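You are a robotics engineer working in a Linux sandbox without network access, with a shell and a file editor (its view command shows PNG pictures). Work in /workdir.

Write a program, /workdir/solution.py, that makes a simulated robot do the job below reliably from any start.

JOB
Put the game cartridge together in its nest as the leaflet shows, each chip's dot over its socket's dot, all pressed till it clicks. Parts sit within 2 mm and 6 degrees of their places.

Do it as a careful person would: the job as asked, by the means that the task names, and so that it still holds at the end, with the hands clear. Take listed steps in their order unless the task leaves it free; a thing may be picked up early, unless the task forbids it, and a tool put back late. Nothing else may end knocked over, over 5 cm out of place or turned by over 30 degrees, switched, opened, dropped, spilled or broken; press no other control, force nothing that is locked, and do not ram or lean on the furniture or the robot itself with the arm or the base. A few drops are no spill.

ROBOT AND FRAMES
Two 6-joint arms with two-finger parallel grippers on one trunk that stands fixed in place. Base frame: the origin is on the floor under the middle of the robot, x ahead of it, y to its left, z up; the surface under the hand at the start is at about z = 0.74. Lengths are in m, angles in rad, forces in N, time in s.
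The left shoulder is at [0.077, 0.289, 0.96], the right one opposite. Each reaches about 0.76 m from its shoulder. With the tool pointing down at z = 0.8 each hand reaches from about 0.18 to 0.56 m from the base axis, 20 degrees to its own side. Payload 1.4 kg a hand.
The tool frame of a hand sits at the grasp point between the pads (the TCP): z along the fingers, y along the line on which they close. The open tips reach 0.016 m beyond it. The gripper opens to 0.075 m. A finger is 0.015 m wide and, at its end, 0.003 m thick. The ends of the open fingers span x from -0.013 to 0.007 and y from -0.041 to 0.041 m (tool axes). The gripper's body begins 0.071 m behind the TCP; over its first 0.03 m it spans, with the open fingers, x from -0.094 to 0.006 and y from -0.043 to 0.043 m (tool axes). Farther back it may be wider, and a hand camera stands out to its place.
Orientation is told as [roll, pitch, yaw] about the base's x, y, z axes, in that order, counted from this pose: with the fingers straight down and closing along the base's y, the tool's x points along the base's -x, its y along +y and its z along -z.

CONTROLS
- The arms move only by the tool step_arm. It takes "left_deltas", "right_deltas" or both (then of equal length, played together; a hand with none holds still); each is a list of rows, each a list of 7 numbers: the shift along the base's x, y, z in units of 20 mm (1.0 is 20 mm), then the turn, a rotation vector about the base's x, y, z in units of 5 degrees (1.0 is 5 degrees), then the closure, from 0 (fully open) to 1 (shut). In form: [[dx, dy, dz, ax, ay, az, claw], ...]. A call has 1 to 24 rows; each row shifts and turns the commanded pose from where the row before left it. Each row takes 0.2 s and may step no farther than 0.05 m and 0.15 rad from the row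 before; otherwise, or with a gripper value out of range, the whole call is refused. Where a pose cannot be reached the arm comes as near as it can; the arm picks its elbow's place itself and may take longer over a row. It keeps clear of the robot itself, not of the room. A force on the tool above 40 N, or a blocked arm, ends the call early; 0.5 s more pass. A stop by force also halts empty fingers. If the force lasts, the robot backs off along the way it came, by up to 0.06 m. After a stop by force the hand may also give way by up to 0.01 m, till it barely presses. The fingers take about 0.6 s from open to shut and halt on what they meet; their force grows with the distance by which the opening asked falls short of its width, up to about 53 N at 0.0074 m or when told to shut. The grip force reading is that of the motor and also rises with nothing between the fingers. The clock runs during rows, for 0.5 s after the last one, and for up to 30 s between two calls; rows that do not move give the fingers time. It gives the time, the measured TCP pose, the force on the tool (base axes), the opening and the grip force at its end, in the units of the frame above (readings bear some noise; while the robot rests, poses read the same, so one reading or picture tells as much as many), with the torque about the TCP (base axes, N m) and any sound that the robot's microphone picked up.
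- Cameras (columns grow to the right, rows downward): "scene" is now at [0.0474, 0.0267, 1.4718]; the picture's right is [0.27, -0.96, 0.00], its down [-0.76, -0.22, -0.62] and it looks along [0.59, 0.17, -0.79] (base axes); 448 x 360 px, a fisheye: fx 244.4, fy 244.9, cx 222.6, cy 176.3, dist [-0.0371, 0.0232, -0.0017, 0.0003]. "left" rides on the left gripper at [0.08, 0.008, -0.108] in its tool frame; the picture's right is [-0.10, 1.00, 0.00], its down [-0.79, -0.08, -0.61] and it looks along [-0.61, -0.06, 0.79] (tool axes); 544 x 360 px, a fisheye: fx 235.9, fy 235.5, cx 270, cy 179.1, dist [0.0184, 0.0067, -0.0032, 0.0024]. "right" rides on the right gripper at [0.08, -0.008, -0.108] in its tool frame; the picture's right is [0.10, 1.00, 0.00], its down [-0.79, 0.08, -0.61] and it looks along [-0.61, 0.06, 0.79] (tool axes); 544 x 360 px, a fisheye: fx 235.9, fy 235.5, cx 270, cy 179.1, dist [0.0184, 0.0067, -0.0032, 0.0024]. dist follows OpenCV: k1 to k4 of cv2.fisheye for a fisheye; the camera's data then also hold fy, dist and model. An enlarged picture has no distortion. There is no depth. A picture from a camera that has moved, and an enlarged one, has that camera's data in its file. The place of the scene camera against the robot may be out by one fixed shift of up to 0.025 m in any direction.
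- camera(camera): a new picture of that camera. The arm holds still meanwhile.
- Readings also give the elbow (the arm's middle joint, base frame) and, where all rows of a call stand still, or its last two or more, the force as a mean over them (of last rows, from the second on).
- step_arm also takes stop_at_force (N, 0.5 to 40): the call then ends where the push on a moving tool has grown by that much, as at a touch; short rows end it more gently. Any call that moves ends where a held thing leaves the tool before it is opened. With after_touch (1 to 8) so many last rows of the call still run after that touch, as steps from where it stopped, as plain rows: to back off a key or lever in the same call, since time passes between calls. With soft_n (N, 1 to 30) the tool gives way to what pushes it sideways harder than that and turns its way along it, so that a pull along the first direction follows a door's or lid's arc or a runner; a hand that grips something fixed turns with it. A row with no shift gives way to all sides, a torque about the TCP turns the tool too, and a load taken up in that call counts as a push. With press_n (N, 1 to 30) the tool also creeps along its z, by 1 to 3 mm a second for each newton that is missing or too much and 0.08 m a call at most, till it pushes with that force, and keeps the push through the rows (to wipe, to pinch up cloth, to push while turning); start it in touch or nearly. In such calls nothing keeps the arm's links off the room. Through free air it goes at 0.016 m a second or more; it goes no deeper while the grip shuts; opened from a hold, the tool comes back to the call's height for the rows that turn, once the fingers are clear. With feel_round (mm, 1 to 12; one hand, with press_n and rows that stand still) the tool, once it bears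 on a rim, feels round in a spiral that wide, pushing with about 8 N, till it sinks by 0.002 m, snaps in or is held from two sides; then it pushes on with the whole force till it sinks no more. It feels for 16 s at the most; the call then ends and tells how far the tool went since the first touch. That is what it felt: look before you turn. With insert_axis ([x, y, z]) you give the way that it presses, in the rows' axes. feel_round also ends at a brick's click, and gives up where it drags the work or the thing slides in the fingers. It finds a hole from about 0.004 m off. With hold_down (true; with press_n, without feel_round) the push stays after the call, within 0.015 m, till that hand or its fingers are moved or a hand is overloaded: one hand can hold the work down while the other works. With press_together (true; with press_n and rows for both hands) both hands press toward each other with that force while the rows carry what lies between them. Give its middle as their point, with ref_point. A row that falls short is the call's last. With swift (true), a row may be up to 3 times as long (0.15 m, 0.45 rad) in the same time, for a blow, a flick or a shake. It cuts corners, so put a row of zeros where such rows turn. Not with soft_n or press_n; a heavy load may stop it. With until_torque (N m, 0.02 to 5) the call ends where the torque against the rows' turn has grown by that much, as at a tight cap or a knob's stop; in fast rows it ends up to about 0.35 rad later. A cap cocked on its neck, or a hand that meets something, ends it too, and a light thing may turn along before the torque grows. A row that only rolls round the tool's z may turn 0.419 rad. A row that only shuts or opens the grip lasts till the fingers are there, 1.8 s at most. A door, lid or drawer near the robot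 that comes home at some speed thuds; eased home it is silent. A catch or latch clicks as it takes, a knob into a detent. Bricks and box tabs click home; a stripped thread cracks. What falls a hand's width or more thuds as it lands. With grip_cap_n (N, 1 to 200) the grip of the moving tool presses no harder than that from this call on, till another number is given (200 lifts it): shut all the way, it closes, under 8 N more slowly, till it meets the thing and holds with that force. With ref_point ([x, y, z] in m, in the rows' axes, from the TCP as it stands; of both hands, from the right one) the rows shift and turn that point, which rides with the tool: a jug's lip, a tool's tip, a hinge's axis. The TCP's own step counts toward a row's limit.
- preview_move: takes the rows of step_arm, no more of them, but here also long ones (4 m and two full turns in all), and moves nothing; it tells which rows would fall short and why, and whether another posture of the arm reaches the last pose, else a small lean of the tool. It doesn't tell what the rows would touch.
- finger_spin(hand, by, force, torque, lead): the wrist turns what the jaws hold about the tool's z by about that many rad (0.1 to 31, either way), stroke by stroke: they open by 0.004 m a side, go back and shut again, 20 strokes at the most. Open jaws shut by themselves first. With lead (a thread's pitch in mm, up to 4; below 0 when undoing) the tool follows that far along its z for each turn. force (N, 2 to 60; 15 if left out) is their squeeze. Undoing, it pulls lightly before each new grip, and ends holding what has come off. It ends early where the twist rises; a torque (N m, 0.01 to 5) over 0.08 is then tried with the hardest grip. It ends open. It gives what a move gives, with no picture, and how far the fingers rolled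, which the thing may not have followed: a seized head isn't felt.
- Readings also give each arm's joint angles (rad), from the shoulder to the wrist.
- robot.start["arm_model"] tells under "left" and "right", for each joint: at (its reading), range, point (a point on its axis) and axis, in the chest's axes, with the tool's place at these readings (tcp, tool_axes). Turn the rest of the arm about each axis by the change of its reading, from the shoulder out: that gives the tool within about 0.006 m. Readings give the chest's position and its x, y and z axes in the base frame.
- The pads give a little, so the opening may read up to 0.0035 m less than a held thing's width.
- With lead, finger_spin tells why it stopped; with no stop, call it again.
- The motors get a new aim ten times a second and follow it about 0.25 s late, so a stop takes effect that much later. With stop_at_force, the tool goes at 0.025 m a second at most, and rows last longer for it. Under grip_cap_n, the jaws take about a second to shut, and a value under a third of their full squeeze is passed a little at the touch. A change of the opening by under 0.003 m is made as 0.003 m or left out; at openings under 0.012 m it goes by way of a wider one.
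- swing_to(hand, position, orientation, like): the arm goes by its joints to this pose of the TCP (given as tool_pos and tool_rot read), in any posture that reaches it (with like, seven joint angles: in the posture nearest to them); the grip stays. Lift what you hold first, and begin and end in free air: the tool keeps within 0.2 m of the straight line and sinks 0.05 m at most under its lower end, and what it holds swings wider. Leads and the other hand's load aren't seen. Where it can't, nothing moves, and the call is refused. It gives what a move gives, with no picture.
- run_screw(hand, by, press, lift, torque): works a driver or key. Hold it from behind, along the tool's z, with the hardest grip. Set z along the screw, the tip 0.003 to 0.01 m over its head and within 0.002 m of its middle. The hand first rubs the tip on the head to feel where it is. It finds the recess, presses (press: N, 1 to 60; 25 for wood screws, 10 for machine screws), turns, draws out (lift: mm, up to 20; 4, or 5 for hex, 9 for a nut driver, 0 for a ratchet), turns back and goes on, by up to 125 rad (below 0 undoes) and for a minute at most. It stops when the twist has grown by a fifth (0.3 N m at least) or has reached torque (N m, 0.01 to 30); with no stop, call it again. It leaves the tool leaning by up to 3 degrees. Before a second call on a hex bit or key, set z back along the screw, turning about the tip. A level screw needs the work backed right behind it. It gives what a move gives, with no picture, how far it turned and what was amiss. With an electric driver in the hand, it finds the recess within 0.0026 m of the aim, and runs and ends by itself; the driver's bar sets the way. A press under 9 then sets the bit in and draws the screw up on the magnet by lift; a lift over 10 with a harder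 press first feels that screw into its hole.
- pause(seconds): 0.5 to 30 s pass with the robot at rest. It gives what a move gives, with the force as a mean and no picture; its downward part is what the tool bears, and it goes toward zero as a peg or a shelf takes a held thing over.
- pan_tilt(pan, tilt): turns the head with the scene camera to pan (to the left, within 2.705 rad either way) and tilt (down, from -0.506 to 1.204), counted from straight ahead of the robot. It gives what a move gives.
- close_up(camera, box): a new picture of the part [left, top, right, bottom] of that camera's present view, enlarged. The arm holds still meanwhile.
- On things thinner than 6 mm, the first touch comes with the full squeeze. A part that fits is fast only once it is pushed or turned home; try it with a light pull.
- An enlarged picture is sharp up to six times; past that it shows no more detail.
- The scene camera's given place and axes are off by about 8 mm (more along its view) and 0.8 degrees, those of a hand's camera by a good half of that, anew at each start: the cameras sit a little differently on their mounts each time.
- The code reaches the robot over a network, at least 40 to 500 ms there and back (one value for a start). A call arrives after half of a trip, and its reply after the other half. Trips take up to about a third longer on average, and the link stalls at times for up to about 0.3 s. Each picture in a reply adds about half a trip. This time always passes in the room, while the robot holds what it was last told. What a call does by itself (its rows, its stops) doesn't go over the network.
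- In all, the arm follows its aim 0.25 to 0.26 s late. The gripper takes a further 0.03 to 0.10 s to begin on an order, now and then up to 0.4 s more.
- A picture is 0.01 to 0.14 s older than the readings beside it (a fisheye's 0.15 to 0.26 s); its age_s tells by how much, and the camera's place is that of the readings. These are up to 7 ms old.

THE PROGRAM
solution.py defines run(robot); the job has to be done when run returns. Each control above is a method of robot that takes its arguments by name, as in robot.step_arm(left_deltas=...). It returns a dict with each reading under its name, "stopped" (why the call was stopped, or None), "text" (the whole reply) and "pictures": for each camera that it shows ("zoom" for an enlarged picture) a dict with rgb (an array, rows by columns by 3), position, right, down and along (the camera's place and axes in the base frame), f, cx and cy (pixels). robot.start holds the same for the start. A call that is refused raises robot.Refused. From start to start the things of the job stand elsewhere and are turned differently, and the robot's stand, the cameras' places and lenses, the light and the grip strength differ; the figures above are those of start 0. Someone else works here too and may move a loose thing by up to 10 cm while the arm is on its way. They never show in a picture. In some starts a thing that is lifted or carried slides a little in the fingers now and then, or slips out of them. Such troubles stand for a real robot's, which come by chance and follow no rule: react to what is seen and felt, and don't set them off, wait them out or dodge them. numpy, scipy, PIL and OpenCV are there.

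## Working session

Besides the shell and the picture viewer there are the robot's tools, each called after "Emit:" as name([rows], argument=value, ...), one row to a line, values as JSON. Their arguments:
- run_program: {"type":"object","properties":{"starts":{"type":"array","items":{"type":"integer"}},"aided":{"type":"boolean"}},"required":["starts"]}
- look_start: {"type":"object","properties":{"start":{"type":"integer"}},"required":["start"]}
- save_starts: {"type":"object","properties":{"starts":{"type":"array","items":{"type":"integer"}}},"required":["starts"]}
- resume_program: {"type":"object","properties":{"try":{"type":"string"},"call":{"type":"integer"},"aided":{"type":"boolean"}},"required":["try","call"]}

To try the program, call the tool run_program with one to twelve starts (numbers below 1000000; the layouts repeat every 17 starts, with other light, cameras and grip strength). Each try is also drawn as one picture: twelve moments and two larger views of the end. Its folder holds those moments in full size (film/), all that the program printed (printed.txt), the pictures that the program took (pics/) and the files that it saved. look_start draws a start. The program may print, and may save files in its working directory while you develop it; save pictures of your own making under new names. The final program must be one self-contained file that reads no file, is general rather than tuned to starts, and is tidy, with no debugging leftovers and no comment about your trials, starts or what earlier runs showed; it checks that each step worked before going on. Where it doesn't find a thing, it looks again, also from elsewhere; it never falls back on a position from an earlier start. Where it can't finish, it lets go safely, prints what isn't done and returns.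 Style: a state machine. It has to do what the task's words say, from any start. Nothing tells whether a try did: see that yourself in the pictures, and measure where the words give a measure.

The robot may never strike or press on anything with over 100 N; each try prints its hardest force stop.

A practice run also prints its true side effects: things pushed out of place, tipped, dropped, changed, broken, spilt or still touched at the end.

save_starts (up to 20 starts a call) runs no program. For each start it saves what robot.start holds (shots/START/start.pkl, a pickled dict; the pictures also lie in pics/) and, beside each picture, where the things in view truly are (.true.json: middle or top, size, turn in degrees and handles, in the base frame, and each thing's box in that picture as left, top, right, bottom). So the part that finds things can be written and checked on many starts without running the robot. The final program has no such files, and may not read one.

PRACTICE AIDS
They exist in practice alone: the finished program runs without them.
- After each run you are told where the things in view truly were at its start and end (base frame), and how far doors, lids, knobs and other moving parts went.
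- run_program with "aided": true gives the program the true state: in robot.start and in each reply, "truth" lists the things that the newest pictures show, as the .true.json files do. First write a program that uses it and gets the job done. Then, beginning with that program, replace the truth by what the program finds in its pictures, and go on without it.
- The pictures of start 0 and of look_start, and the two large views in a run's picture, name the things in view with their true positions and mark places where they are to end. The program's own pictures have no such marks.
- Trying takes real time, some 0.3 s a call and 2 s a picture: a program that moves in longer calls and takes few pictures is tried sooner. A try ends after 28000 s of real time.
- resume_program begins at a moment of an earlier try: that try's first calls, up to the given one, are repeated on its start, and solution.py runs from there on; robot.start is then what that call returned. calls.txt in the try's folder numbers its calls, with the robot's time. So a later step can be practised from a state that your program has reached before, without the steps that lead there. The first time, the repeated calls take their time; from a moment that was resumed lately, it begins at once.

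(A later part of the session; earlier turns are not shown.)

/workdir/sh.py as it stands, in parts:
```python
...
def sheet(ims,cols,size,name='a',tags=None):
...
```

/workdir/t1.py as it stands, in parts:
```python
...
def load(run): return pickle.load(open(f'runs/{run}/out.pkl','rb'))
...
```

```bash
cd /workdir; cat src/e_bench.py src/f_plan.py src/g_skills.py
```

```text
# ---------------------------------------------------------------- what stands where

MAT_HEIGHT = 748.0
NEAR_BOX, WIDE_BOX = [180, 55, 360, 235], [130, 0, 410, 280]


class Trouble(Exception):
    """A step did not work."""


class Part:
    """A part of the cartridge. It looks the same at so many turns, and is gripped so deep."""

    def __init__(self, name, shape, size, holder, seat, grip_depth, turns=1, grip_offsets=(0,)):
        self.name, self.shape, self.size = name, shape, np.array(size)
        self.holder, self.seat, self.turns = holder, seat, turns
        self.grip_depth, self.grip_offsets = grip_depth, grip_offsets
        self.pose = None
        self.hand = None
        self.in_hand = None
        self.seated = False


def make_parts():
    """The parts in the leaflet's order. Seats are on the board, but for its own and the shell's."""
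    return [
        Part("board", board_shape(), (51, 90, 1.6), BOARD_FOAM, level(0, 0, 11.5), 1.6),
        Part("game chip", chip_shape(13.86, 40.4, 16, 7.89, 17.92, 31.77), (15.8, 40.4, CHIP_HEIGHT),
             PADS[0], level(13.5, 8, 2.6), 3.2),
        Part("save chip", chip_shape(13.86, 30.3, 12, 7.89, 12.83, 21.63), (15.8, 30.3, CHIP_HEIGHT),
             PADS[1], level(-13.5, 13, 2.6), 3.2),
        Part("lock chip", chip_shape(6.5, 20.1, 8, 4.11, 7.75), (8.2, 20.1, CHIP_HEIGHT),
             PADS[2], level(-13, -11.5, 2.6, 90), 3.2),
        Part("coin cell", cell_shape(), (20, 20, 3.2), CELL_POST, level(13, -28, 2.8), 2.6, turns=12),
        Part("tin shield", shield_shape(), (18.1, 20.05, 5.1), SHIELD_BLOCK, level(-14, -30.5, 1.6), 3.5, turns=2),
        Part("front shell", front_shape(), (58, 100, 12), None, level(0, 0, 13.8), 5.5, grip_offsets=(0, -18, 18)),
    ]


class Bench:
    """The tray and its parts, and the looking that keeps their places up to date."""

    def __init__(self, robot):
        self.robot, self.tray, self.parts = robot, tray_shape(), make_parts()
        self.arms = [Arm(robot, side) for side in ("left", "right")]
        self.head = None

    def solids(self, without=None):
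        placed = [part for part in self.parts if part.pose is not None and part is not without]
        return [(self.tray, np.eye(4))] + [(part.shape, part.pose) for part in placed]

    def edges_of(self, view, shape, frame):
        edges = view.unhidden(shape, frame, self.solids())
        return Shape().include(edges, chosen=view.clear(view.project(edges.points)))

    def landmarks(self, view):
        edges = view.unhidden(self.tray, np.eye(4), self.solids())
        for part in self.parts:
            if part.pose is not None and part.hand is None:
                edges.include(view.unhidden(part.shape, part.pose, self.solids()))
        return edges

    def enlarge(self, camera, box):
        return self.robot.close_up(camera=camera, box=box)["pictures"]["zoom"]

    # The head's camera

    def head_view(self, point, half_width):
        """An enlarged picture around a point on the tray."""
        lens = self.robot.start["pictures"]["scene"]
        ray = carry(inverse(self.head), point)
        off_axis = np.hypot(ray[0], ray[1]) + 1e-9
        middle = np.array([lens["cx"], lens["cy"]]) + lens["f"] * np.arctan2(off_axis, ray[2]) * ray[:2] / off_axis
        half = lens["f"] * half_width / np.linalg.norm(ray)
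        middle = np.clip(middle, half, np.array(lens["rgb"].shape[1::-1]) - half)
        return View(self.enlarge("scene", np.r_[middle - half, middle + half].round().astype(int).tolist()), self.head)

    def find_tray(self, pan):
        self.robot.pan_tilt(pan=pan, tilt=1.08)
        picture = self.enlarge("scene", [114, 70, 334, 290])
        given = camera_pose(picture)
        ahead = given[:3, 3] + given[:3, 2] * (MAT_HEIGHT - given[2, 3]) / given[2, 2]
        view = View(picture, inverse(pose(ahead)) @ given)
        edges = view.unhidden(self.tray, np.eye(4), self.solids())
        guesses = view.search(edges, [level(0, 0, 0, yaw) for yaw in range(-44, 45, 2)], 260, 2.5)
        fits = [view.fit(edges, np.zeros(3), spread((400, 400, 20), (1, 1, 40)), guess) for guess in guesses]
        self.head = inverse(max(fits, key=lambda fit: fit.matched).motion) @ view.camera
        view = self.head_view((-25, -45, 0), 135)
        fit = self.register(view, np.zeros(3), spread(15, 1.5))
        self.head = view.camera
        seen = given @ inverse(self.head)
        for arm in self.arms:
            arm.base = inverse(level(seen[0, 3], seen[1, 3], MAT_HEIGHT, yaw_of(seen)))
        return fit.quality > 0.45

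    # The hands' cameras

    def register(self, view, centre, doubt):
        """Corrects the view's camera so that the known things lie where it shows them."""
        edges = self.landmarks(view)
        pixels, size = view.project(edges.points), view.rgb.shape[0]
        edges = Shape().include(edges, chosen=(np.abs(pixels - size / 2) < 0.6 * size).all(1))
        fits = [view.fit(edges, centre, doubt)]
        reach, rise, yaw = np.sqrt([doubt[0, 0] + doubt[1, 1], doubt[2, 2], doubt[5, 5]])
        if fits[0].quality < 0.6 or reach > 1.5:
            inside = Shape().include(edges, chosen=view.clear(view.project(edges.points)))
            heights, yaws = (np.arange(-(n := min(3, round(2 * s / step))), n + 1) * step
                             for s, step in ((rise, 5), (yaw, 0.03)))
            guesses = [twist(np.array([0, 0, z, 0, 0, a]), centre) for z in heights for a in yaws]
            for guess in view.search(inside, guesses, 6 + 3 * reach, 1.0 if reach < 10 else 1.5):
                fits.append(view.fit(edges, centre, doubt, guess, (14, 10, 7, 5, 4, 3, 2, 2)))
        fit = max(fits, key=lambda fit: fit.matched)
        if fit.quality > 0.4:
            view.camera = inverse(fit.motion) @ view.camera
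        return fit

    def calibrate(self, arm):
        """Finds where the hand's camera sits, from the fingers in its picture."""
        picture, upright = self.enlarge(arm.side, NEAR_BOX), pose(axes=DOWN)
        view = View(picture, upright @ inverse(arm.chain.forward(arm.angles)[0]) @ camera_pose(picture))
        edges = Shape().include(fingers_shape(arm.opening), upright)
        guesses = view.search(edges, [pose((0, 0, z)) for z in range(-16, 17, 4)], 22, 0.7)
        fit = max((view.fit(edges, np.zeros(3), spread(8, 0.5), guess) for guess in guesses),
                  key=lambda fit: fit.matched)
        arm.camera = upright @ inverse(fit.motion) @ view.camera
        return fit.quality > 0.65

    def look(self, arm, box=NEAR_BOX):
        """A picture from the hand, which corrects the hand's place if it shows known things."""
        tips = arm.tips
        view = View(self.enlarge(arm.side, box), tips @ arm.camera)
        for side, heights in itertools.product((-1, 1), ((-0.3, 27), (27, 85))):
            view.cover(carry(tips, finger_corners(side, arm.opening, heights)))
        view.cover(carry(tips, list(itertools.product((7, -90), (-65, 65), (-80, -100)))))
        self.carry_along(arm)
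        fit = self.register(view, tips[:3, 3], arm.expect())
        view.registered = fit.quality > 0.4
        if view.registered:
            arm.correct(view.camera @ inverse(arm.camera), fit.information)
            self.carry_along(arm)
        return view

    def carry_along(self, arm):
        for part in self.parts:
            if part.hand is arm:
                part.pose = arm.tips @ part.in_hand

    def refit(self, view, part, doubt, reaches=(7, 5, 4, 3, 2, 2)):
        """Corrects a part's pose within the doubt. Tells how well it then matches the picture."""
        fit = view.fit(self.edges_of(view, part.shape, part.pose), carry(part.pose, (0, 0, part.size[2])), doubt,
                       reaches=reaches)
        if fit.quality > 0.4:
            part.pose = fit.motion @ part.pose
        return fit.quality

    def seek(self, view, part, point, reach, cell):
        """Poses of a level part near a point, turned any way, with their fits: the best first."""
        frame = pose(point)
        edges = Shape().include(part.shape, frame)
        step = min(6, np.degrees(2.5 * cell / (part.size[1] / 2)))
        guesses = [frame @ level(0, 0, 0, yaw) @ inverse(frame) for yaw in np.arange(0, 360 / part.turns, step)]
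        found = []
        for guess in view.search(edges, guesses, reach, cell, 4):
            place = guess @ frame
            fit = view.fit(view.unhidden(part.shape, place, [(part.shape, place)]), place[:3, 3],
                           spread((3, 3, 0.3), (0.3, 0.3, 5)), reaches=(5, 4, 3, 2, 2))
            found.append((fit.motion @ place, fit))
        return sorted(found, key=lambda entry: -entry[1].matched)


# ---------------------------------------------------------------- choosing grips and ways

PITCHES = range(-20, 46, 5)
TRAVEL_HEIGHT = 42.0
RELAY_COST = 3.0


def tips_on(point, yaw_deg, pitch_deg, depth):
    """The hand that reaches the depth below a point, with the dipped part of its pads round it."""
    x, height = np.mgrid[-16:FINGER_FRONT:0.2, 0:12:0.2].reshape(2, -1)
    outline = (x > -6.44 - 0.842 * height) & (FINGER_FRONT - x + height > 0.9) & (x + 2.5 * height > -5.4)
    pad = carry(hand_pose((0, 0, 0), 0, pitch_deg), np.c_[x, 0 * x, -height][outline])
    lowest = pad[:, 2].min()
    middle = pad[pad[:, 2] < lowest + depth, 0].mean()
    return level(*point, yaw_deg) @ hand_pose((-middle, 0, -lowest - depth), 0, pitch_deg)


def hand_points(opening):
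    """Points on the fingers, the gripper's body, the wrist and the camera."""
    points = []
    for side, height in itertools.product((-1, 1), (0.6, 2, 4, 7, 11, 18, 27, 50)):
        back, inner, outer = finger_section(height)
        for x in np.linspace(back + 0.7, FINGER_FRONT - 0.3, 7 if height < 12 else 3):
            points += [(x, side * (opening / 2 + y), -height) for y in (inner, outer)]
    points += itertools.product((-94, -44, 6), (-55, 0, 55), (-87, -130))
    points += itertools.product((-85, -5), (-35, 35), (-190, -260))
    points += itertools.product((65, 105), (-30, 30), (-100, -135))
    return np.array(points)


class Grip:
    """A way for one arm to hold a part: the fingertips' pose in the part's frame."""

    def __init__(self, arm, tips, width, cost=0.0):
        self.arm, self.tips, self.width, self.cost = arm, tips, width, cost


class Planner:
    def __init__(self, bench):
        self.bench = bench

    def grips(self, part):
        grips = []
        for yaw, pitch, offset in itertools.product((0, 90, 180, 270), PITCHES, part.grip_offsets):
            width = part.size[1 - yaw // 90 % 2]
            if width < FULL_OPENING - 12:
                tips = tips_on((0, offset, part.size[2]), yaw, pitch, part.grip_depth)
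                cost = (pitch / 25) ** 2 + abs(offset) / 15
                grips += [Grip(arm, tips, width, cost) for arm in self.bench.arms]
        return grips

    def blocked(self, frames, opening, part=None):
        """Whether the hand, at each of these poses, would meet something other than the part."""
        points = hand_points(opening) @ np.swapaxes(frames[:, :3, :3], 1, 2) + frames[:, None, :3, 3]
        x, y, z = np.moveaxis(points, 2, 0)
        hit = (z < -0.3) | ((x > LEAFLET_FOOT + LEAFLET_LEAN * z - 6) & (np.abs(y) < 220) & (z < 270))
        for shape, place in self.bench.solids(without=part):
            local = carry(inverse(place), points)
            for low, high in shape.boxes:
                hit |= ((local > low - 0.3) & (local < high + (0.3, 0.3, -0.3))).all(2)
        return hit.any(1)

    def strain(self, arm, frames):
        """What it costs the arm to work at each of these poses; infinite out of its reach."""
        cost = np.zeros(len(frames))
        for height in 0, 20:
            angles, reached = arm.solve(raised(frames, height))
            room = np.minimum(angles - arm.chain.low, arm.chain.high - angles) / (0.15, 0.15, 0.45, 0.15, 0.15, 0.15)
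            cost += np.where(reached, 1.2 * (np.maximum(0, 1 - room) ** 2).sum(1), np.inf)
        return cost

    def costs(self, part, grips, places):
        """For each grip and each place of the part: the cost, and which of its like turns is meant."""
        turned = np.array([[place @ level(0, 0, 0, 360 * k / part.turns) for k in range(part.turns)] for place in places])
        costs = np.zeros((len(grips), len(places), part.turns))
        for arm, width in {(grip.arm, grip.width) for grip in grips}:
            chosen = [k for k, grip in enumerate(grips) if (grip.arm, grip.width) == (arm, width)]
            frames = np.array([turned @ grips[k].tips for k in chosen]).reshape(-1, 4, 4)
            cost = self.strain(arm, frames)
            open_to = np.flatnonzero(np.isfinite(cost))
            cost[open_to] += np.where(self.blocked(frames[open_to], width + 3.5, part), np.inf, 0)
            costs[chosen] = cost.reshape(len(chosen), len(places), part.turns)
        costs += np.array([grip.cost for grip in grips])[:, None, None] / 2
        return costs.min(2), turned[np.arange(len(places)), costs.argmin(2)]

    def relay_places(self, part):
        """Level places, turned every way, where the part may be put down to be taken anew."""
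        others = [carry(place, box) for shape, place in self.bench.solids(without=part)
                  for low, high in shape.boxes for box in [list(itertools.product(*zip(low, high)))]]
        low, high = np.min(others, 1)[:, :2], np.max(others, 1)[:, :2]
        room = np.hypot(*part.size[:2]) / 2 + 6
        spots = [(x, y, 0) for x, y in itertools.product((-120, -75), range(-175, 176, 35))
                 if np.linalg.norm(np.maximum(0, np.maximum(low - (x, y), (x, y) - high)), axis=1).min() > max(room, 28)]
        spots = sorted(spots, key=lambda spot: np.linalg.norm(spot))[:6]
        if part.holder in PADS:
            spots.append(part.holder)
        return [level(*spot, yaw) for spot in spots for yaw in range(0, 360 // part.turns, 30)]

    def route(self, part, seat, held=None):
        """The first leg of the best way to the seat: a grip, the part's pose in it, and where it goes."""
        grips = self.grips(part) + ([held] if held else [])
        places = [part.pose, seat]
        for widen in False, True:
            if widen:
                places += self.relay_places(part)
            costs, poses = self.costs(part, grips, places)
            if held:
                costs[:, 0] = np.inf
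                costs[-1, 0] = 0
            legs = (costs[:, :, None] + costs[:, None]).min(0)
            detour = np.array([np.linalg.norm(place[:3, 3] - part.pose[:3, 3]) / 400 for place in places])
            rest = np.full(len(places), np.inf)
            for _ in range(3):
                rest[1] = 0
                rest = RELAY_COST + detour + (legs + rest).min(1)
            rest[:2] = np.inf, 0
            totals = costs[:, :1] + costs + rest
            if totals.min() < RELAY_COST + 1:
                break
        if not np.isfinite(totals.min()):
            raise Trouble("no arm can bring it to its seat")
        grip, place = np.unravel_index(totals.argmin(), totals.shape)
        return grips[grip], poses[grip, 0], poses[grip, place], place == 1

    def viewpoint(self, point, height, arms=None):
        """An arm and a pose above a point from which its camera sees that point."""
        choices = list(itertools.product(range(-120, 121, 30), range(-15, 46, 10)))
        frames = np.array([hand_pose(np.add(point, (0, 0, height)), *choice) @ pose((-0.25 * height, 0, 0))
                           for choice in choices])
        best = np.inf, None, None
        for arm in arms or self.bench.arms:
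            costs = self.strain(arm, frames) + np.where(self.blocked(frames, FULL_OPENING), np.inf, 0)
            costs += [(pitch / 20) ** 2 + abs(yaw - yaw_of(arm.tips)) / 200 for yaw, pitch in choices]
            if costs.min() < best[0]:
                best = costs.min(), arm, frames[costs.argmin()]
        if best[1] is None:
            raise Trouble("no hand gets there to look")
        return best[1:]


# ---------------------------------------------------------------- handling the parts

def tolerance(frame, across, along, height, tilt_deg, yaw_deg):
    """Scales a pose's error so that 1 is just good enough; x and y are the frame's, made level."""
    axes = rotation((0, 0, yaw_of(frame) * DEG))
    limits = np.array([across, along, height, tilt_deg * DEG, tilt_deg * DEG, yaw_deg * DEG])
    return np.kron(np.eye(2), axes.T) / limits[:, None]


class Hands:
    def __init__(self, bench, planner):
        self.bench, self.planner = bench, planner
        self.active = None

    def rise(self, arm, height=TRAVEL_HEIGHT):
        short = height - arm.tips[2, 3]
        for back in 0, 0.3, 0.6, 1:
            inward = arm.footing()[:3, :3] @ (arm.chain.pivots[0] - carry(inverse(arm.footing()), arm.tips[:3, 3])) * (1, 1, 0)
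            if short < 3 or arm.move(pose((0, 0, short) + back * short * inward / np.linalg.norm(inward)) @ arm.tips, speed=80):
                return

    def park(self, arm):
        side = 1 if arm.side == "left" else -1
        self.rise(arm, 110)
        arm.move(arm.footing() @ hand_pose((270, side * 400, 930), 0, 0), speed=200)
        if self.active is arm:
            self.active = None

    def travel(self, arm, goal):
        """To a pose over the tray, above all that stands on it, with the other arm out of the way."""
        if self.active not in (None, arm):
            self.park(self.active)
        self.active = arm
        self.rise(arm)
        above = raised(goal, max(0, TRAVEL_HEIGHT - goal[2, 3]))
        if not arm.move(above):
            raise Trouble("the arm falls short")

    def sight(self, arm, box=NEAR_BOX):
        view = self.bench.look(arm, box)
        if not view.registered:
            raise Trouble("the hand's camera shows nothing known")
        return view

    def steer(self, arm, observe, limits, tries, free=True):
        """Looks and corrects till the hand is where observe() wants it. Returns the scaled error."""
        for attempt in range(tries + 1):
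            goal = observe()
            wanted = gap(goal, arm.tips)
            error = np.linalg.norm(limits @ wanted)
            note("steer", np.r_[wanted[:3], wanted[3:] / DEG], error)
            if error < 1 or attempt == tries or not arm.nudge(wanted, limits, free):
                return error

    def pick(self, part, grip, turned):
        arm, bench = grip.arm, self.bench
        hold = inverse(part.pose) @ turned @ grip.tips

        def observe(height):
            view = self.sight(arm)
            if bench.refit(view, part, spread((1, 1, 0.2), (0.2, 0.2, 2))) < 0.4:
                raise Trouble("it is not where it was")
            return raised(part.pose @ hold, height)

        arm.closure = 1 - min(grip.width + 10, FULL_OPENING) / FULL_OPENING
        self.travel(arm, raised(part.pose @ hold, 25))
        arm.move(observe(part.grip_depth + 6), speed=60)
        self.steer(arm, lambda: observe(part.grip_depth + 4), tolerance(arm.tips, 2, 1.5, 2.5, 2, 3), 2)
        arm.move(raised(part.pose @ hold, 0.3), speed=20)
        self.steer(arm, lambda: observe(0), tolerance(arm.tips, 1.5, 1.5, 0.6, 1.5, 3), 6)
        arm.set_opening(0, grip_cap_n=GRIP_FORCE)
        before = part.pose
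        quality = bench.refit(self.sight(arm), part, spread((1, 1, 0.3), (1, 1, 3)))
        part.hand, part.in_hand = arm, inverse(arm.tips) @ part.pose
        note("closed", arm.opening, arm.reading[arm.side + "_finger_force"], quality, gap(part.pose, before) * U, "grip", gap(arm.tips, part.pose @ hold) * U, part.in_hand[1, 3])
        arm.move(raised(arm.tips, 12), speed=40)
        self.watch(part)

    def watch(self, part, doubt=spread((0.5, 0.2, 0.5), (0.7, 2, 0.7))):
        """Looks at the part in the hand, and at what lies beyond it."""
        arm = part.hand
        view = self.bench.look(arm)
        axes = np.kron(np.eye(2), arm.tips[:3, :3])
        quality = self.bench.refit(view, part, axes @ doubt @ axes.T)
        step = gap(inverse(arm.tips) @ part.pose, part.in_hand)
        part.in_hand = inverse(arm.tips) @ part.pose
        note("watch", quality, np.r_[step[:3], step[3:] / DEG], part.pose[:3, 3])
        return quality


GRIP_FORCE = 30
```

```bash
cd /workdir; cat dev.py x1.py replay.py build.py ed.py sh.py; cat t3.py
```

```text
import pickle, time
np.set_printoptions(precision=2,suppress=True,linewidth=220)
VIEWS=[];STATE=dict(n=0,t=0,draw=None)
U=np.array([1,1,1,57.3,57.3,57.3]);LOG=[]
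def note(*a):
    LOG.append(' '.join([f"[{STATE['n']} {STATE['t']:.0f}s]"]+[str(round(float(x),2) if isinstance(x,(float,np.floating)) else x) for x in a]))
    if STATE['draw'] or a[0] in('TROUBLE','STOPPED'): print(LOG[-1][:300 if STATE['draw'] else 120])
class Recorder:
    def __init__(s,robot): s._r=robot;s.start=robot.start;s.Refused=robot.Refused;s.log=[]
    def __getattr__(s,m):
        def call(**k):
            r=getattr(s._r,m)(**k);STATE['n']+=1;STATE['t']=r.get('time_s',STATE['t'])
            s.log.append((m,k,{**r,'pictures':{c:{a:b for a,b in p.items() if a!='rgb'} for c,p in r.get('pictures',{}).items()}}))
            if r.get('stopped'): note('STOPPED',r['stopped'])
            if m=='step_arm':
                for l in r['text'].splitlines():
                    if not l.startswith(('time_s','left','right','chest','head')): note('TEXT',l[:400])
            return r
        return call
    def save(s):
        if not STATE['draw']: pickle.dump(dict(start=s.start,log=s.log),open('rec.pkl','wb'));open('log.txt','w').write('\n'.join(LOG)+'\n')
_reg=Bench.register
def _register(self,view,centre,doubt):
    c0=view.camera.copy();fit=_reg(self,view,centre,doubt)
    m=np.r_[carry(inverse(fit.motion),centre)-centre,-rotation_vector(fit.motion[:3,:3])/DEG]
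    note('  reg q',fit.quality,fit.seen,m,'sd',np.sqrt(np.diag(doubt))[:3].round(1));STATE['view']=view
    if STATE['draw']: STATE['draw'](self,view)
    return fit
Bench.register=_register
_refit=Bench.refit
def _refit2(self,view,*a,**k):
    q=_refit(self,view,*a,**k)
    if STATE['draw']: STATE['draw'](self,view)
    return q
Bench.refit=_refit2
def dev_run(robot,body):
    rec=Recorder(robot)
    try: body(rec)
    except Trouble as e: note('TROUBLE',e)
    finally: rec.save()
def setup(robot):
    b=Bench(robot);pl=Planner(b);H=Hands(b,pl)
    for a in b.arms: a.base=pose((0,0,-MAT_HEIGHT));H.park(a)
    note('tray',b.find_tray(0.),inverse(b.arms[0].base)[:3,3],yaw_of(b.arms[0].base))
    return b,pl,H
def locate(b,pl,H,part,arms=None):
    arm,fr=pl.viewpoint(part.holder,70 ,arms);H.travel(arm,fr)
    if not arm.mount_known:
        arm.mount_known=b.calibrate(arm);note('mount',arm.mount_known,arm.camera[:3,3])
    part.pose=None
    view=H.sight(arm,WIDE_BOX)
    found=b.seek(view,part,part.holder,14,.6);note('seek',[(round(f.quality,2),f.matched,round(yaw_of(p))) for p,f in found],found[0][0][:3,3])
    part.pose=found[0][0]
    if STATE['draw']: STATE['draw'](b,view)
def greet(b,pl,H,arm):
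    _,fr=pl.viewpoint((0,0,10),90,[arm]);H.travel(arm,fr)
    arm.mount_known=b.calibrate(arm);note('mount',arm.mount_known,arm.camera[:3,3]);H.sight(arm,WIDE_BOX)
def body(robot):
    b,pl,H=setup(robot);P=b.parts
    greet(b,pl,H,b.arms[0])
    part=P[0];locate(b,pl,H,part)
    seat=raised(part.seat,2.5)
    g,a,e,done=pl.route(part,seat);arm=g.arm;note('route',arm.side,yaw_of(a@g.tips),np.degrees(np.arcsin(-g.tips[2,0])),done)
    H.pick(part,g,a)
    def obs(h):
        H.watch(part);return raised(e,h)@inverse(part.in_hand)
    H.travel(arm,raised(e,25)@inverse(part.in_hand))
    arm.move(obs(9),speed=60)
    H.steer(arm,lambda:obs(6),tolerance(e,.7,.7,2.5,1.5,1),6)
    arm.move(raised(e,0)@inverse(part.in_hand),speed=20)
    H.steer(arm,lambda:obs(0),tolerance(e,.7,.7,1,1.5,1),4)
    arm.set_opening(g.width+5);part.hand=None
    arm.move(raised(arm.tips,15),speed=40);part.pose=part.seat if done else e
    v=H.sight(arm);b.refit(v,part,spread(2,2));note('rest',part.pose[:3,3],rotation_vector(part.pose[:3,:3])/DEG)
    if not done: return
    arm.set_opening(0,grip_cap_n=200)
    pitch=np.degrees(np.arcsin(-g.tips[2,0]))
    T=part.pose@tips_on((8,5,6.07),yaw_of(arm.tips),pitch,.3)
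    arm.move(raised(T,6),speed=40);H.sight(arm);arm.move(raised(T,0),speed=20);H.sight(arm)
    q0=arm.angles;J=arm.tips_and_jacobian()[1];K=np.array([80,80,80,40,10,10])*1e3
    for F in(2,4,7,10,14,18,22,0):
        arm.play([q0+arm.lag.mean(0)+J[2]*-F/K],2);v=H.sight(arm);b.refit(v,part,spread(1,1));r=arm.reading
        note('F',F,'e',(arm.aim-arm.angles)*1e3,'dq',(arm.angles-q0)*1e3,r[arm.side+'_mean force'],r[arm.side+'_moment'],'tips',(inverse(T)@arm.tips)[:3,3],gap(arm.tips,T)[:3],'part',part.pose[:3,3])
    H.rise(arm);v=H.sight(arm);b.refit(v,part,spread(2,2));note('rest',part.pose[:3,3],rotation_vector(part.pose[:3,:3])/DEG)
    note(robot.preview_move(**{arm.side+'_deltas':[[0,0,0,0,0,0,0]]})['text'])
    note(robot.preview_move(**{arm.side+'_deltas':[[20,0,0,0,0,0,0]]})['text'])
def run(robot): dev_run(robot,body)
"python3 replay.py RUN [first:last:step calls to draw] [cols size]"
import sys,pickle,glob,cv2,numpy as np,importlib.util
from t1 import draw
from sh import sheet
run=sys.argv[1];rec=pickle.load(open(f'runs/{run}/rec.pkl','rb'))
spec=importlib.util.spec_from_file_location('sol','solution.py');S=importlib.util.module_from_spec(spec);spec.loader.exec_module(S)
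want=set(eval('np.r_['+sys.argv[2]+']').tolist()) if len(sys.argv)>2 else set();ims={}
class End(BaseException):pass
class Rep:
    replay=True;start=rec['start'];Refused=RuntimeError;k=0
    def __getattr__(s,m):
        def call(**kw):
            if s.k>=len(rec['log']) or (want and s.k>max(want)): raise End
            mm,_,r=rec['log'][s.k];s.k+=1
            if mm!=m: print('diverged',s.k,m,mm);raise End
            r=dict(r);r['pictures']={c:{**p,'rgb':cv2.imread(f'runs/{run}/pics/{s.k:03d}_{c}.png')[...,::-1].copy()} for c,p in r['pictures'].items()}
            return r
        return call
def hook(b,v):
    if S.STATE['n'] in want:
        e=b.landmarks(v);sets=[e.points[v.clear(v.project(e.points))]]+[b.edges_of(v,p.shape,p.pose).points for p in b.parts if p.hand]
        ims[S.STATE['n']]=draw(v,sets if 'raw' not in sys.argv else [])
S.STATE['draw']=hook
try:S.run(Rep())
except End:pass
if ims: sheet(list(ims.values()),int(sys.argv[3]) if len(sys.argv)>3 else 4,int(sys.argv[4]) if len(sys.argv)>4 else 480,'a',list(ims))
import glob,sys
src=''.join(open(f).read() for f in sorted(glob.glob('/workdir/src/[a-y]_*.py')))
open('/workdir/core.py','w').write(src.rstrip()+'\n')
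if len(sys.argv)>1:
    open('/workdir/solution.py','w').write(src.rstrip()+'\n'+''.join('\n\n'+open(f).read() for f in sys.argv[1:] if f!='final'))
def rep(f,a,b,n=1):
    f=f if '/' in f or f.endswith('.py') else [x for x in __import__('glob').glob('/workdir/src/'+f+'_*.py')][0]
    s=open(f).read();assert s.count(a)>=1,('missing',f,a[:60]);assert n==0 or s.count(a)==n,('count',s.count(a),a[:60]);open(f,'w').write(s.replace(a,b))
def between(f,a,b,new):
    f=f if '/' in f or f.endswith('.py') else [x for x in __import__('glob').glob('/workdir/src/'+f+'_*.py')][0]
    s=open(f).read();i=s.index(a);j=s.index(b,i) if b else len(s);open(f,'w').write(s[:i]+new+s[j:])
import sys
from dv import *
def sheet(ims,cols,size,name='a',tags=None):
    out=[]
    for k,im in enumerate(ims):
        s=size/max(im.shape[:2]);a=cv2.resize(im,None,fx=s,fy=s,interpolation=cv2.INTER_AREA if s<1 else cv2.INTER_CUBIC)
        b=np.zeros((size,size,3),np.uint8);b[:a.shape[0],:a.shape[1]]=a[:size,:size]
        if tags: cv2.putText(b,str(tags[k]),(3,14),0,.5,(255,0,255),1)
        out.append(b)
    while len(out)%cols: out.append(out[0]*0)
    save(name,np.vstack([np.hstack(out[i:i+cols]) for i in range(0,len(out),cols)]))
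if __name__=='__main__':
    P=load(sys.argv[1])['pics'];cols=int(sys.argv[2]);size=int(sys.argv[3]);ix=eval('np.r_['+sys.argv[4]+']') if len(sys.argv)>4 else range(len(P))
    ix=[i for i in ix if i<len(P)]
    sheet([(255*(P[i]['pic']['rgb']/255.)**.8).astype(np.uint8) for i in ix],cols,size,'a',[f"{i} {P[i]['tag']}" for i in ix])
from t1 import *
import json
for k in (0,1,2,3,4,5,8,9,10,12,14):
    s=pickle.load(open(f'shots/{k}/start.pkl','rb'))
    T={t['name']:t for t in json.load(open(f'shots/{k}/pics/000_scene.true.json'))['things']}
    N={0:(360,10),1:(360,110),2:(460,10),3:(460,-40),4:(510,-90),5:(510,10),8:(460,110),9:(460,60),10:(410,110),12:(360,-40),14:(510,60)}[k]
    class R: start=s
    b=Bench(R());pl=Planner(b)
    for a in b.arms:a.base=inverse(level(*N,748))
    for p,y in zip(b.parts,(180,0,180,180,0,0)): p.pose=level(*p.holder,y)
    f=T.get('cartridge front shell');b.parts[6].pose=level(f['centre'][0]*1e3-N[0],f['centre'][1]*1e3-N[1],0,f['yaw']+90) if f else level(-110,0,0,40)
    out=f'{k} {N} ';t=time.time()
    for p in b.parts:
        seat=p.seat if p.name in('board','front shell') else b.parts[0].pose@p.seat
        out+=' | '+p.name[:2]
        for _ in range(4):
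            try: g,a,e,done=pl.route(p,seat)
            except Trouble as x: out+=' FAIL';p.pose=seat;break
            out+=f" {g.arm.side[0]}{yaw_of(a@g.tips):.0f}>{yaw_of(e@g.tips):.0f}p{np.degrees(np.arcsin(-g.tips[2,0])):.0f}"+('' if done else f'@{e[0,3]:.0f},{e[1,3]:.0f}');p.pose=e
            if done:break
    print(out,round(time.time()-t,1))
```

View /workdir/start0/pics/000_scene.png

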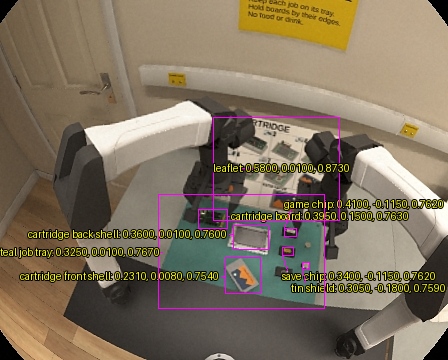

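```bash
cd /workdir; ls runs; python3 - <<'E'
import pickle
r=pickle.load(open('runs/008_start0/rec.pkl','rb'))
keys=set()
for m,k,x in r['log']: keys|=set(x)
print(keys)
for m,k,x in r['log'][-12:-9]: print(m,x['text'][:1500]);print()
E
cat runs/008_start0/log.txt | cut -c1-260 | tail -40; cat runs/008_start0/printed.txt | head -30
```

```text
002_start10
003_start0
004_start0
004_start10
005_start0
005_start10
006_start0
006_start10
006_start6
007_start0
007_start10
007_start4
007_start9
008_start0
008_start10
008_start4
008_start9
{'right_tool_rot', 'left hand would fall short', 'stopped', 'right_finger_force', 'right_gripper_width', 'text', 'right_mean force', '5.03 times; it has an f, cx and cy of its own', 'right_joint angles', 'chest axes', "left joints allow a turn about the tool's z of", '1.72 times; it has an f, cx and cy of its own', 'time_s', 'left_wrist_force', 'right_wrist_force', 'right_moment', 'right_elbow', 'left_tool_pos', 'left_moment', 'left_gripper_width', 'right_tool_pos', 'head pan, tilt', "right joints allow a turn about the tool's z of", '1.36 times; it has an f, cx and cy of its own', 'left_finger_force', 'left_joint angles', 'every row is in reach', 'chest position', 'left_elbow', 'pictures', '2.61 times; it has an f, cx and cy of its own', 'left_tool_rot', 'left_mean force'}
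step_arm time_s: 65.1
left_tool_pos: [0.368, 0.0111, 0.782]
left_tool_rot: [0.014, 0.019, -1.607]
left_wrist_force: [-0.3, -0.7, 11.3]
left_mean force: [0.13, -0.78, 11.05]
left_moment: [-0.02, -0.02, -0.01]
left_gripper_width: 0.0
left_finger_force: 38.4
left_joint angles: [0.836, 0.885, 0.0, 1.358, 0.902, 1.593, -0.773]
left_elbow: [0.2111, 0.134, 1.127]
right_tool_pos: [0.2718, -0.4047, 0.9463]
right_tool_rot: [-0.016, 0.002, -0.002]
right_wrist_force: [-2.1, 1.4, 0.0]
right_mean force: [-1.18, 0.37, -0.15]
right_moment: [-0.01, 0.08, -0.04]
right_gripper_width: 0.0751
right_finger_force: 0.0
right_joint angles: [-0.38, 0.023, 0.0, 1.937, 1.178, 1.587, -0.379]
right_elbow: [0.0839, -0.31, 1.2241]
left joints allow a turn about the tool's z of: [1.222, -2.967]
chest position: [-0.0003, 0.0, 0.9601]
chest axes: [[1.0, 0.0, 0.0001], [0.0, 1.0, 0.0], [-0.0001, 0.0, 1.0]]
head pan, tilt: [-0.002, 1.08]

close_up 2.61 times; it has an f, cx and cy of its own

step_arm time_s: 66.6
left_tool_pos: [0.3674, 0.0108, 0.7815]
left_tool_rot: [0.014, 0.017, -1.609]
left_wrist_force: [2.3, -3.4, 16.6]
left_mean force: [2.58, -3.19, 16.16]
left_moment: [-0.05, 0.02, 0.01]
left_gripper_width: 0.0
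left_finger_force: 37.5
left_joint angles: [0.836, 0.885, 0.0, 1.361, 0.899, 1.593, -0.773]
left_elbow: [0.21, 0.134, 1.127]
right_tool_pos: [0.2718, -0.4047, 0.9463]
right_tool_rot: [-0.016, 0.002, -0.002]
right_wrist_force: [-1.1, 0.7, -0.6]
right_mean force: [-0.98, 0.37, -0.02]
right_moment: [0.0, 0.06, -0.05]
right_gripper_width: 0.0751
right_finger_force: 0.1
right_joint angles: [-0.38, 0.023, 0.0, 1.937, 1.178, 1.587, -0.379]
right_elbow: [0.0839, -0.31, 1.2241]
left joints allow a turn about the tool's z of: [1.222, -2.967]
chest position: [-0.0004, 0.0, 0.9601]
chest axes: [[1.0, 0.0, 0.0002], [0.0, 1.0, 0.0], [-0.0002, 0.0, 1.0]]
head pan, tilt: [-0.002, 1.08]

[34 42s] steer [-0.6   1.07 -4.1   0.29 -0.1   0.02] 2.41
[36 43s]   reg q 0.78 350 [ 0.03 -0.04  0.01  0.    0.01  0.16] sd [0.9 1.  0.9]
[36 43s] watch 0.85 [-0.02 -0.01  0.02  0.06 -0.02 -0.  ] [ 0.75 -1.11 23.66]
[36 43s] steer [-0.76  1.11 -3.66  0.3  -0.24  0.37] 2.46
[38 45s]   reg q 0.74 370 [-0.17 -0.31  0.04  0.01 -0.02 -0.2 ] sd [0.9 1.  0.9]
[38 45s] watch 0.87 [ 0.03  0.01 -0.04 -0.06  0.04  0.01] [ 0.3  -0.53 22.14]
[38 45s] steer [-0.31  0.53 -2.14  0.08 -0.31  0.41] 1.31
[40 46s]   reg q 0.77 353 [-0.3   0.29 -0.9   0.08  0.08 -0.02] sd [0.9 1.  0.9]
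[40 46s] watch 0.85 [-0.02  0.    0.04 -0.02 -0.02 -0.01] [-0.09 -0.54 22.01]
[40 46s] steer [ 0.09  0.54 -2.01  0.1  -0.3  -0.03] 1.14
[42 48s]   reg q 0.84 418 [-0.37  0.58  0.26  0.03  0.14  0.04] sd [0.9 1.  0.9]
[42 48s] watch 0.85 [ 0.04 -0.02 -0.07  0.08  0.03  0.01] [ 0.58 -0.47 15.57]
[42 48s] steer [-0.58  0.47 -1.57  0.15 -0.04 -0.11] 1.9
[44 49s]   reg q 0.87 442 [-0.33  0.19 -0.02  0.1  -0.01  0.04] sd [0.9 1.  0.9]
[44 49s] watch 0.88 [-0.03 -0.02  0.06  0.12 -0.01  0.03] [ 0.3  -0.2  14.71]
[44 49s] steer [-0.3   0.2  -0.71  0.17 -0.19 -0.06] 0.9
[47 52s]   reg q 0.86 1220 [ 0.93 -0.87 -0.73 -0.17 -0.15  0.08] sd [1.  1.  0.9]
[47 52s] rest [ 0.03  0.03 11.61] [ 0.02 -0.03 -0.05]
[50 55s]   reg q 0.85 1007 [-1.46 -1.28  1.23 -0.14  0.21 -0.26] sd [0.9 1.  0.9]
[52 58s]   reg q 0.85 940 [-0.1  -0.27  0.28 -0.   -0.02 -0.06] sd [0.9 1.  0.9]
[54 59s]   reg q 0.84 948 [ 0.6   1.17 -0.73  0.16  0.02  0.11] sd [0.9 1.  0.9]
[54 59s] F 2 e [-3.22  6.9   7.79 -4.91 -4.67 -0.55] dq [ 2. -2.  0.  0. -2.  0.] [0.34, -0.9, 3.11] [-0.03, 0.05, 0.0] tips [-1.4  -0.19 -1.14] [-0.19 -1.4   1.14] part [ 0.01  0.07 11.51]
[56 60s]   reg q 0.86 948 [-0.05  0.63  0.04  0.12  0.06 -0.  ] sd [0.9 1.  0.9]
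[56 60s] F 4 e [-3.22 17.   12.76 -4.46 -8.69 -0.5 ] dq [ 2. -2.  0. -2. -4.  0.] [1.78, -1.89, 4.09] [-0.04, 0.07, -0.01] tips [-1.39 -0.16 -1.06] [-0.16 -1.39  1.06] part [ 0.03  0.06 11.45]
[58 62s]   reg q 0.87 938 [ 0.77 -0.56  0.69 -0.11 -0.14 -0.02] sd [0.9 1.  0.9]
[58 62s] F 7 e [ -3.22  30.14  20.23  -8.77 -16.74  -0.43] dq [ 2.  0.  0.  0. -5.  0.] [-0.11, -0.12, 5.28] [0.02, -0.02, 0.01] tips [-1.41 -0.13 -0.98] [-0.13 -1.41  0.98] part [ 0.05  0.05 11.39]
[60 64s]   reg q 0.83 950 [ 0.17  0.44  0.64  0.09  0.05 -0.02] sd [0.9 1.  0.9]
[60 64s] F 10 e [ -3.22  45.28  25.69  -7.09 -21.78  -0.35] dq [ 2.  0.  2. -4. -9.  0.] [0.52, -1.26, 8.66] [0.14, -0.05, -0.03] tips [-1.69 -0.29 -0.98] [-0.29 -1.69  0.98] part [ 0.06  0.02 11.38]
[62 65s]   reg q 0.85 945 [ 0.38 -0.51  1.21 -0.08  0.01 -0.01] sd [0.9 1.  0.9]
[62 65s] F 14 e [ -3.22  63.47  33.65  -8.17 -31.83  -0.26] dq [  2.   2.   4.  -6. -11.   0.] [0.13, -0.78, 11.05] [-0.02, -0.02, -0.01] tips [-2.01 -0.58 -0.87] [-0.58 -2.01  0.87] part [ 0.06 -0.   11.33]
[64 67s]   reg q 0.85 944 [ 0.23 -0.24  0.62 -0.02  0.04  0.  ] sd [0.9 1.  0.9]
[64 67s] F 18 e [ -3.22  83.65  40.6   -8.26 -43.89  -0.16] dq [  2.   2.   7.  -9. -11.   0.] [2.58, -3.19, 16.16] [-0.05, 0.02, 0.01] tips [-2.01 -0.56 -0.8 ] [-0.56 -2.01  0.8 ] part [ 0.06 -0.01 11.29]
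[66 68s]   reg q 0.85 944 [ 0.52 -0.29  0.53 -0.04 -0.05  0.  ] sd [0.9 1.  0.9]
[66 68s] F 22 e [ -3.22 101.84  51.55 -13.35 -54.94  -0.07] dq [  2.   4.   6.  -7. -12.   0.] [-0.68, 0.25, 18.37] [-0.06, -0.1, -0.01] tips [-2.03 -0.54 -0.75] [-0.54 -2.03  0.75] part [ 0.07 -0.02 11.26]
[68 70s]   reg q 0.86 951 [-2.52 -0.3  -3.81  0.13  0.51 -0.15] sd [0.9 1.  0.9]
[68 70s] F 0 e [-1.22 -2.19  0.81 -1.37  4.36 -0.59] dq [ 0. -3.  2. -2. -5.  0.] [-0.23, -0.7, 3.33] [-0.08, 0.01, -0.01] tips [-1.94 -0.53 -0.93] [-0.53 -1.94  0.93] part [ 0.08  0.08 11.36]
[70 72s]   reg q 0.82 1129 [ 0.61  0.85 -1.23  0.19  0.05  0.06] sd [1.  1.1 1. ]
[70 72s] rest [ 0.05  0.23 11.57] [ 0.39  0.8  -0.18]
[71 72s] every row is in reach
[72 72s] left hand would fall short: row 1 (row 1: the arm can't take that pose from this posture; short by 0.295 m and 0.0 rad; no clear posture reaches the last pose from here)
```

```bash
cd /workdir; ls v | head -50; cat t1.py | head -30; python3 - <<'E'
import json
d=json.load(open('/workdir/shots/0/pics/000_scene.true.json'))
for t in d['things']: print(t)
print([k for k in d if k!='things'])
E
```

```text
a.png
b.png
scenes.png
from core import *
import pickle,time
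from sh import sheet
np.set_printoptions(precision=2,suppress=True,linewidth=200)
def load(run): return pickle.load(open(f'runs/{run}/out.pkl','rb'))
def draw(v,sets,s=1.5):
    im=cv2.resize((255*(v.rgb/255.)**.75).astype(np.uint8),None,fx=s,fy=s,interpolation=cv2.INTER_CUBIC)
    cs,_=cv2.findContours(v.covered,cv2.RETR_LIST,cv2.CHAIN_APPROX_SIMPLE);cv2.drawContours(im,[(c*s).astype(np.int32) for c in cs],-1,(0,0,255),1)
    for P,c in zip(sets,[(255,0,0),(255,255,0),(0,255,255),(255,0,255),(0,255,0)]*3):
        for u in np.clip((v.project(P)+.5)*s-.5,-999,9999): cv2.circle(im,tuple(int(x) for x in np.round(u*16)),14,c,-1,cv2.LINE_AA,4)
    return im
if __name__=='__main__':
    from kin0 import read
    tray=tray_shape();ims=[]
    # fingers
    for run,ix in[('005_start0',[0,2,4]),('005_start10',[0,5]),('006_start6',[0])]:
        for i in ix:
            p=load(run)['pics'][i];h=p['hand'];T=read(p['read'],h);T[:3,3]*=1e3;X=inverse(T@pose((0,0,16)))@camera_pose(p['pic'])
            v=View(p['pic'],pose(axes=DOWN)@X);e=Shape().include(fingers_shape(p['read'][h+'_gripper_width']*1e3),pose(axes=DOWN));t=time.time()
            gs=v.search(e,[pose((0,0,z)) for z in(-12,-8,-4,0,4,8,12)],15,.7)
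            fs=[v.fit(e,np.zeros(3),spread(8,.5),g) for g in gs];f=max(fs,key=lambda f:f.matched)
            print(run,[round(f.quality,2) for f in fs],gap(f.motion,np.eye(4))*[1,1,1,57,57,57],np.sqrt(np.diag(np.linalg.inv(f.information+np.linalg.inv(spread(8,.5)))))[:3],round(time.time()-t,2))
            ims.append(draw(v,[carry(f.motion,e.points)]))
    sheet(ims,3,600)
{'name': 'cartridge board', 'centre': [0.395, 0.15, 0.763], 'size': [0.09, 0.051, 0.006], 'yaw': 90.0, 'tilt': 0, 'foot_top_z': [0.76, 0.766], 'box': [198, 209, 227, 228]}
{'name': 'game chip', 'centre': [0.41, -0.115, 0.762], 'size': [0.041, 0.016, 0.007], 'yaw': -90.0, 'tilt': 0, 'foot_top_z': [0.758, 0.765], 'box': [284, 228, 296, 236]}
{'name': 'save chip', 'centre': [0.34, -0.115, 0.762], 'size': [0.03, 0.016, 0.007], 'yaw': 90.0, 'tilt': 0, 'foot_top_z': [0.758, 0.765], 'box': [282, 247, 293, 255]}
{'name': 'lock chip', 'centre': [0.27, -0.115, 0.762], 'size': [0.009, 0.02, 0.007], 'yaw': 0.0, 'tilt': 0, 'foot_top_z': [0.758, 0.765]}
{'name': 'coin cell', 'centre': [0.375, -0.18, 0.759], 'size': [0.02, 0.02, 0.003], 'yaw': -90.0, 'tilt': 0, 'foot_top_z': [0.757, 0.76]}
{'name': 'tin shield', 'centre': [0.305, -0.18, 0.759], 'size': [0.02, 0.018, 0.005], 'yaw': -90.0, 'tilt': 0, 'foot_top_z': [0.756, 0.761], 'box': [302, 262, 309, 269]}
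{'name': 'cartridge front shell', 'centre': [0.231, 0.008, 0.754], 'size': [0.1, 0.058, 0.012], 'yaw': 46.0, 'tilt': 0, 'foot_top_z': [0.748, 0.76], 'box': [225, 257, 260, 293]}
{'name': 'cartridge back shell', 'centre': [0.36, 0.01, 0.76], 'size': [0.1, 0.058, 0.012], 'yaw': -90.0, 'tilt': 0, 'foot_top_z': [0.754, 0.765], 'box': [233, 225, 268, 249]}
{'name': 'teal job tray', 'centre': [0.325, 0.01, 0.767], 'size': [0.48, 0.3, 0.054], 'yaw': -90.0, 'tilt': 0, 'foot_top_z': [0.74, 0.794], 'box': [158, 194, 324, 308]}
{'name': 'leaflet', 'centre': [0.58, 0.01, 0.873], 'size': [0.42, 0.193, 0.265], 'yaw': -90.0, 'tilt': 0, 'foot_top_z': [0.74, 1.005], 'box': [213, 117, 339, 220]}
['time_s']
```

```bash
cd /workdir; ls runs/002_start10 runs/002_start10/pics runs/003_start0/pics | head -120; cat runs/002_start10/calls.txt | head -20 | cut -c1-200; cat runs/008_start0/printed.txt
```

```text
runs/002_start10:
calls.txt
film
film.png
out.pkl
pics
printed.txt
solution.py

runs/002_start10/pics:
000_left.json
000_left.png
000_right.json
000_right.png
000_scene.json
000_scene.png
001_zoom.json
001_zoom.png
002_zoom.json
002_zoom.png
003_zoom.json
003_zoom.png
004_zoom.json
004_zoom.png
005_zoom.json
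005_zoom.png
006_zoom.json
006_zoom.png
007_zoom.json
007_zoom.png
008_zoom.json
008_zoom.png
009_zoom.json
009_zoom.png

runs/003_start0/pics:
000_left.json
000_left.png
000_right.json
000_right.png
000_scene.json
000_scene.png
003_right.json
003_right.png
004_zoom.json
004_zoom.png
048_right.json
048_right.png
049_zoom.json
049_zoom.png
052_zoom.json
052_zoom.png
056_zoom.json
056_zoom.png
058_left.json
058_left.png
059_zoom.json
059_zoom.png
060_zoom.json
060_zoom.png
1 0.1 s close_up
2 0.3 s close_up
3 0.4 s close_up
4 0.6 s close_up
5 0.8 s close_up
6 1.0 s close_up
7 1.1 s close_up
8 1.4 s close_up
9 1.6 s close_up
```

```bash
cd /workdir; python3 - <<'E'
import cv2,numpy as np
from sh import sheet
ims=[cv2.imread(f'runs/002_start10/pics/{k:03d}_zoom.png')[...,::-1] for k in range(1,10)]
print([i.shape for i in ims])
sheet(ims,3,500,'a',list(range(1,10)))
E
```

```text
[(448, 448, 3), (448, 448, 3), (448, 448, 3), (448, 448, 3), (448, 448, 3), (448, 448, 3), (448, 448, 3), (448, 448, 3), (448, 448, 3)]
```

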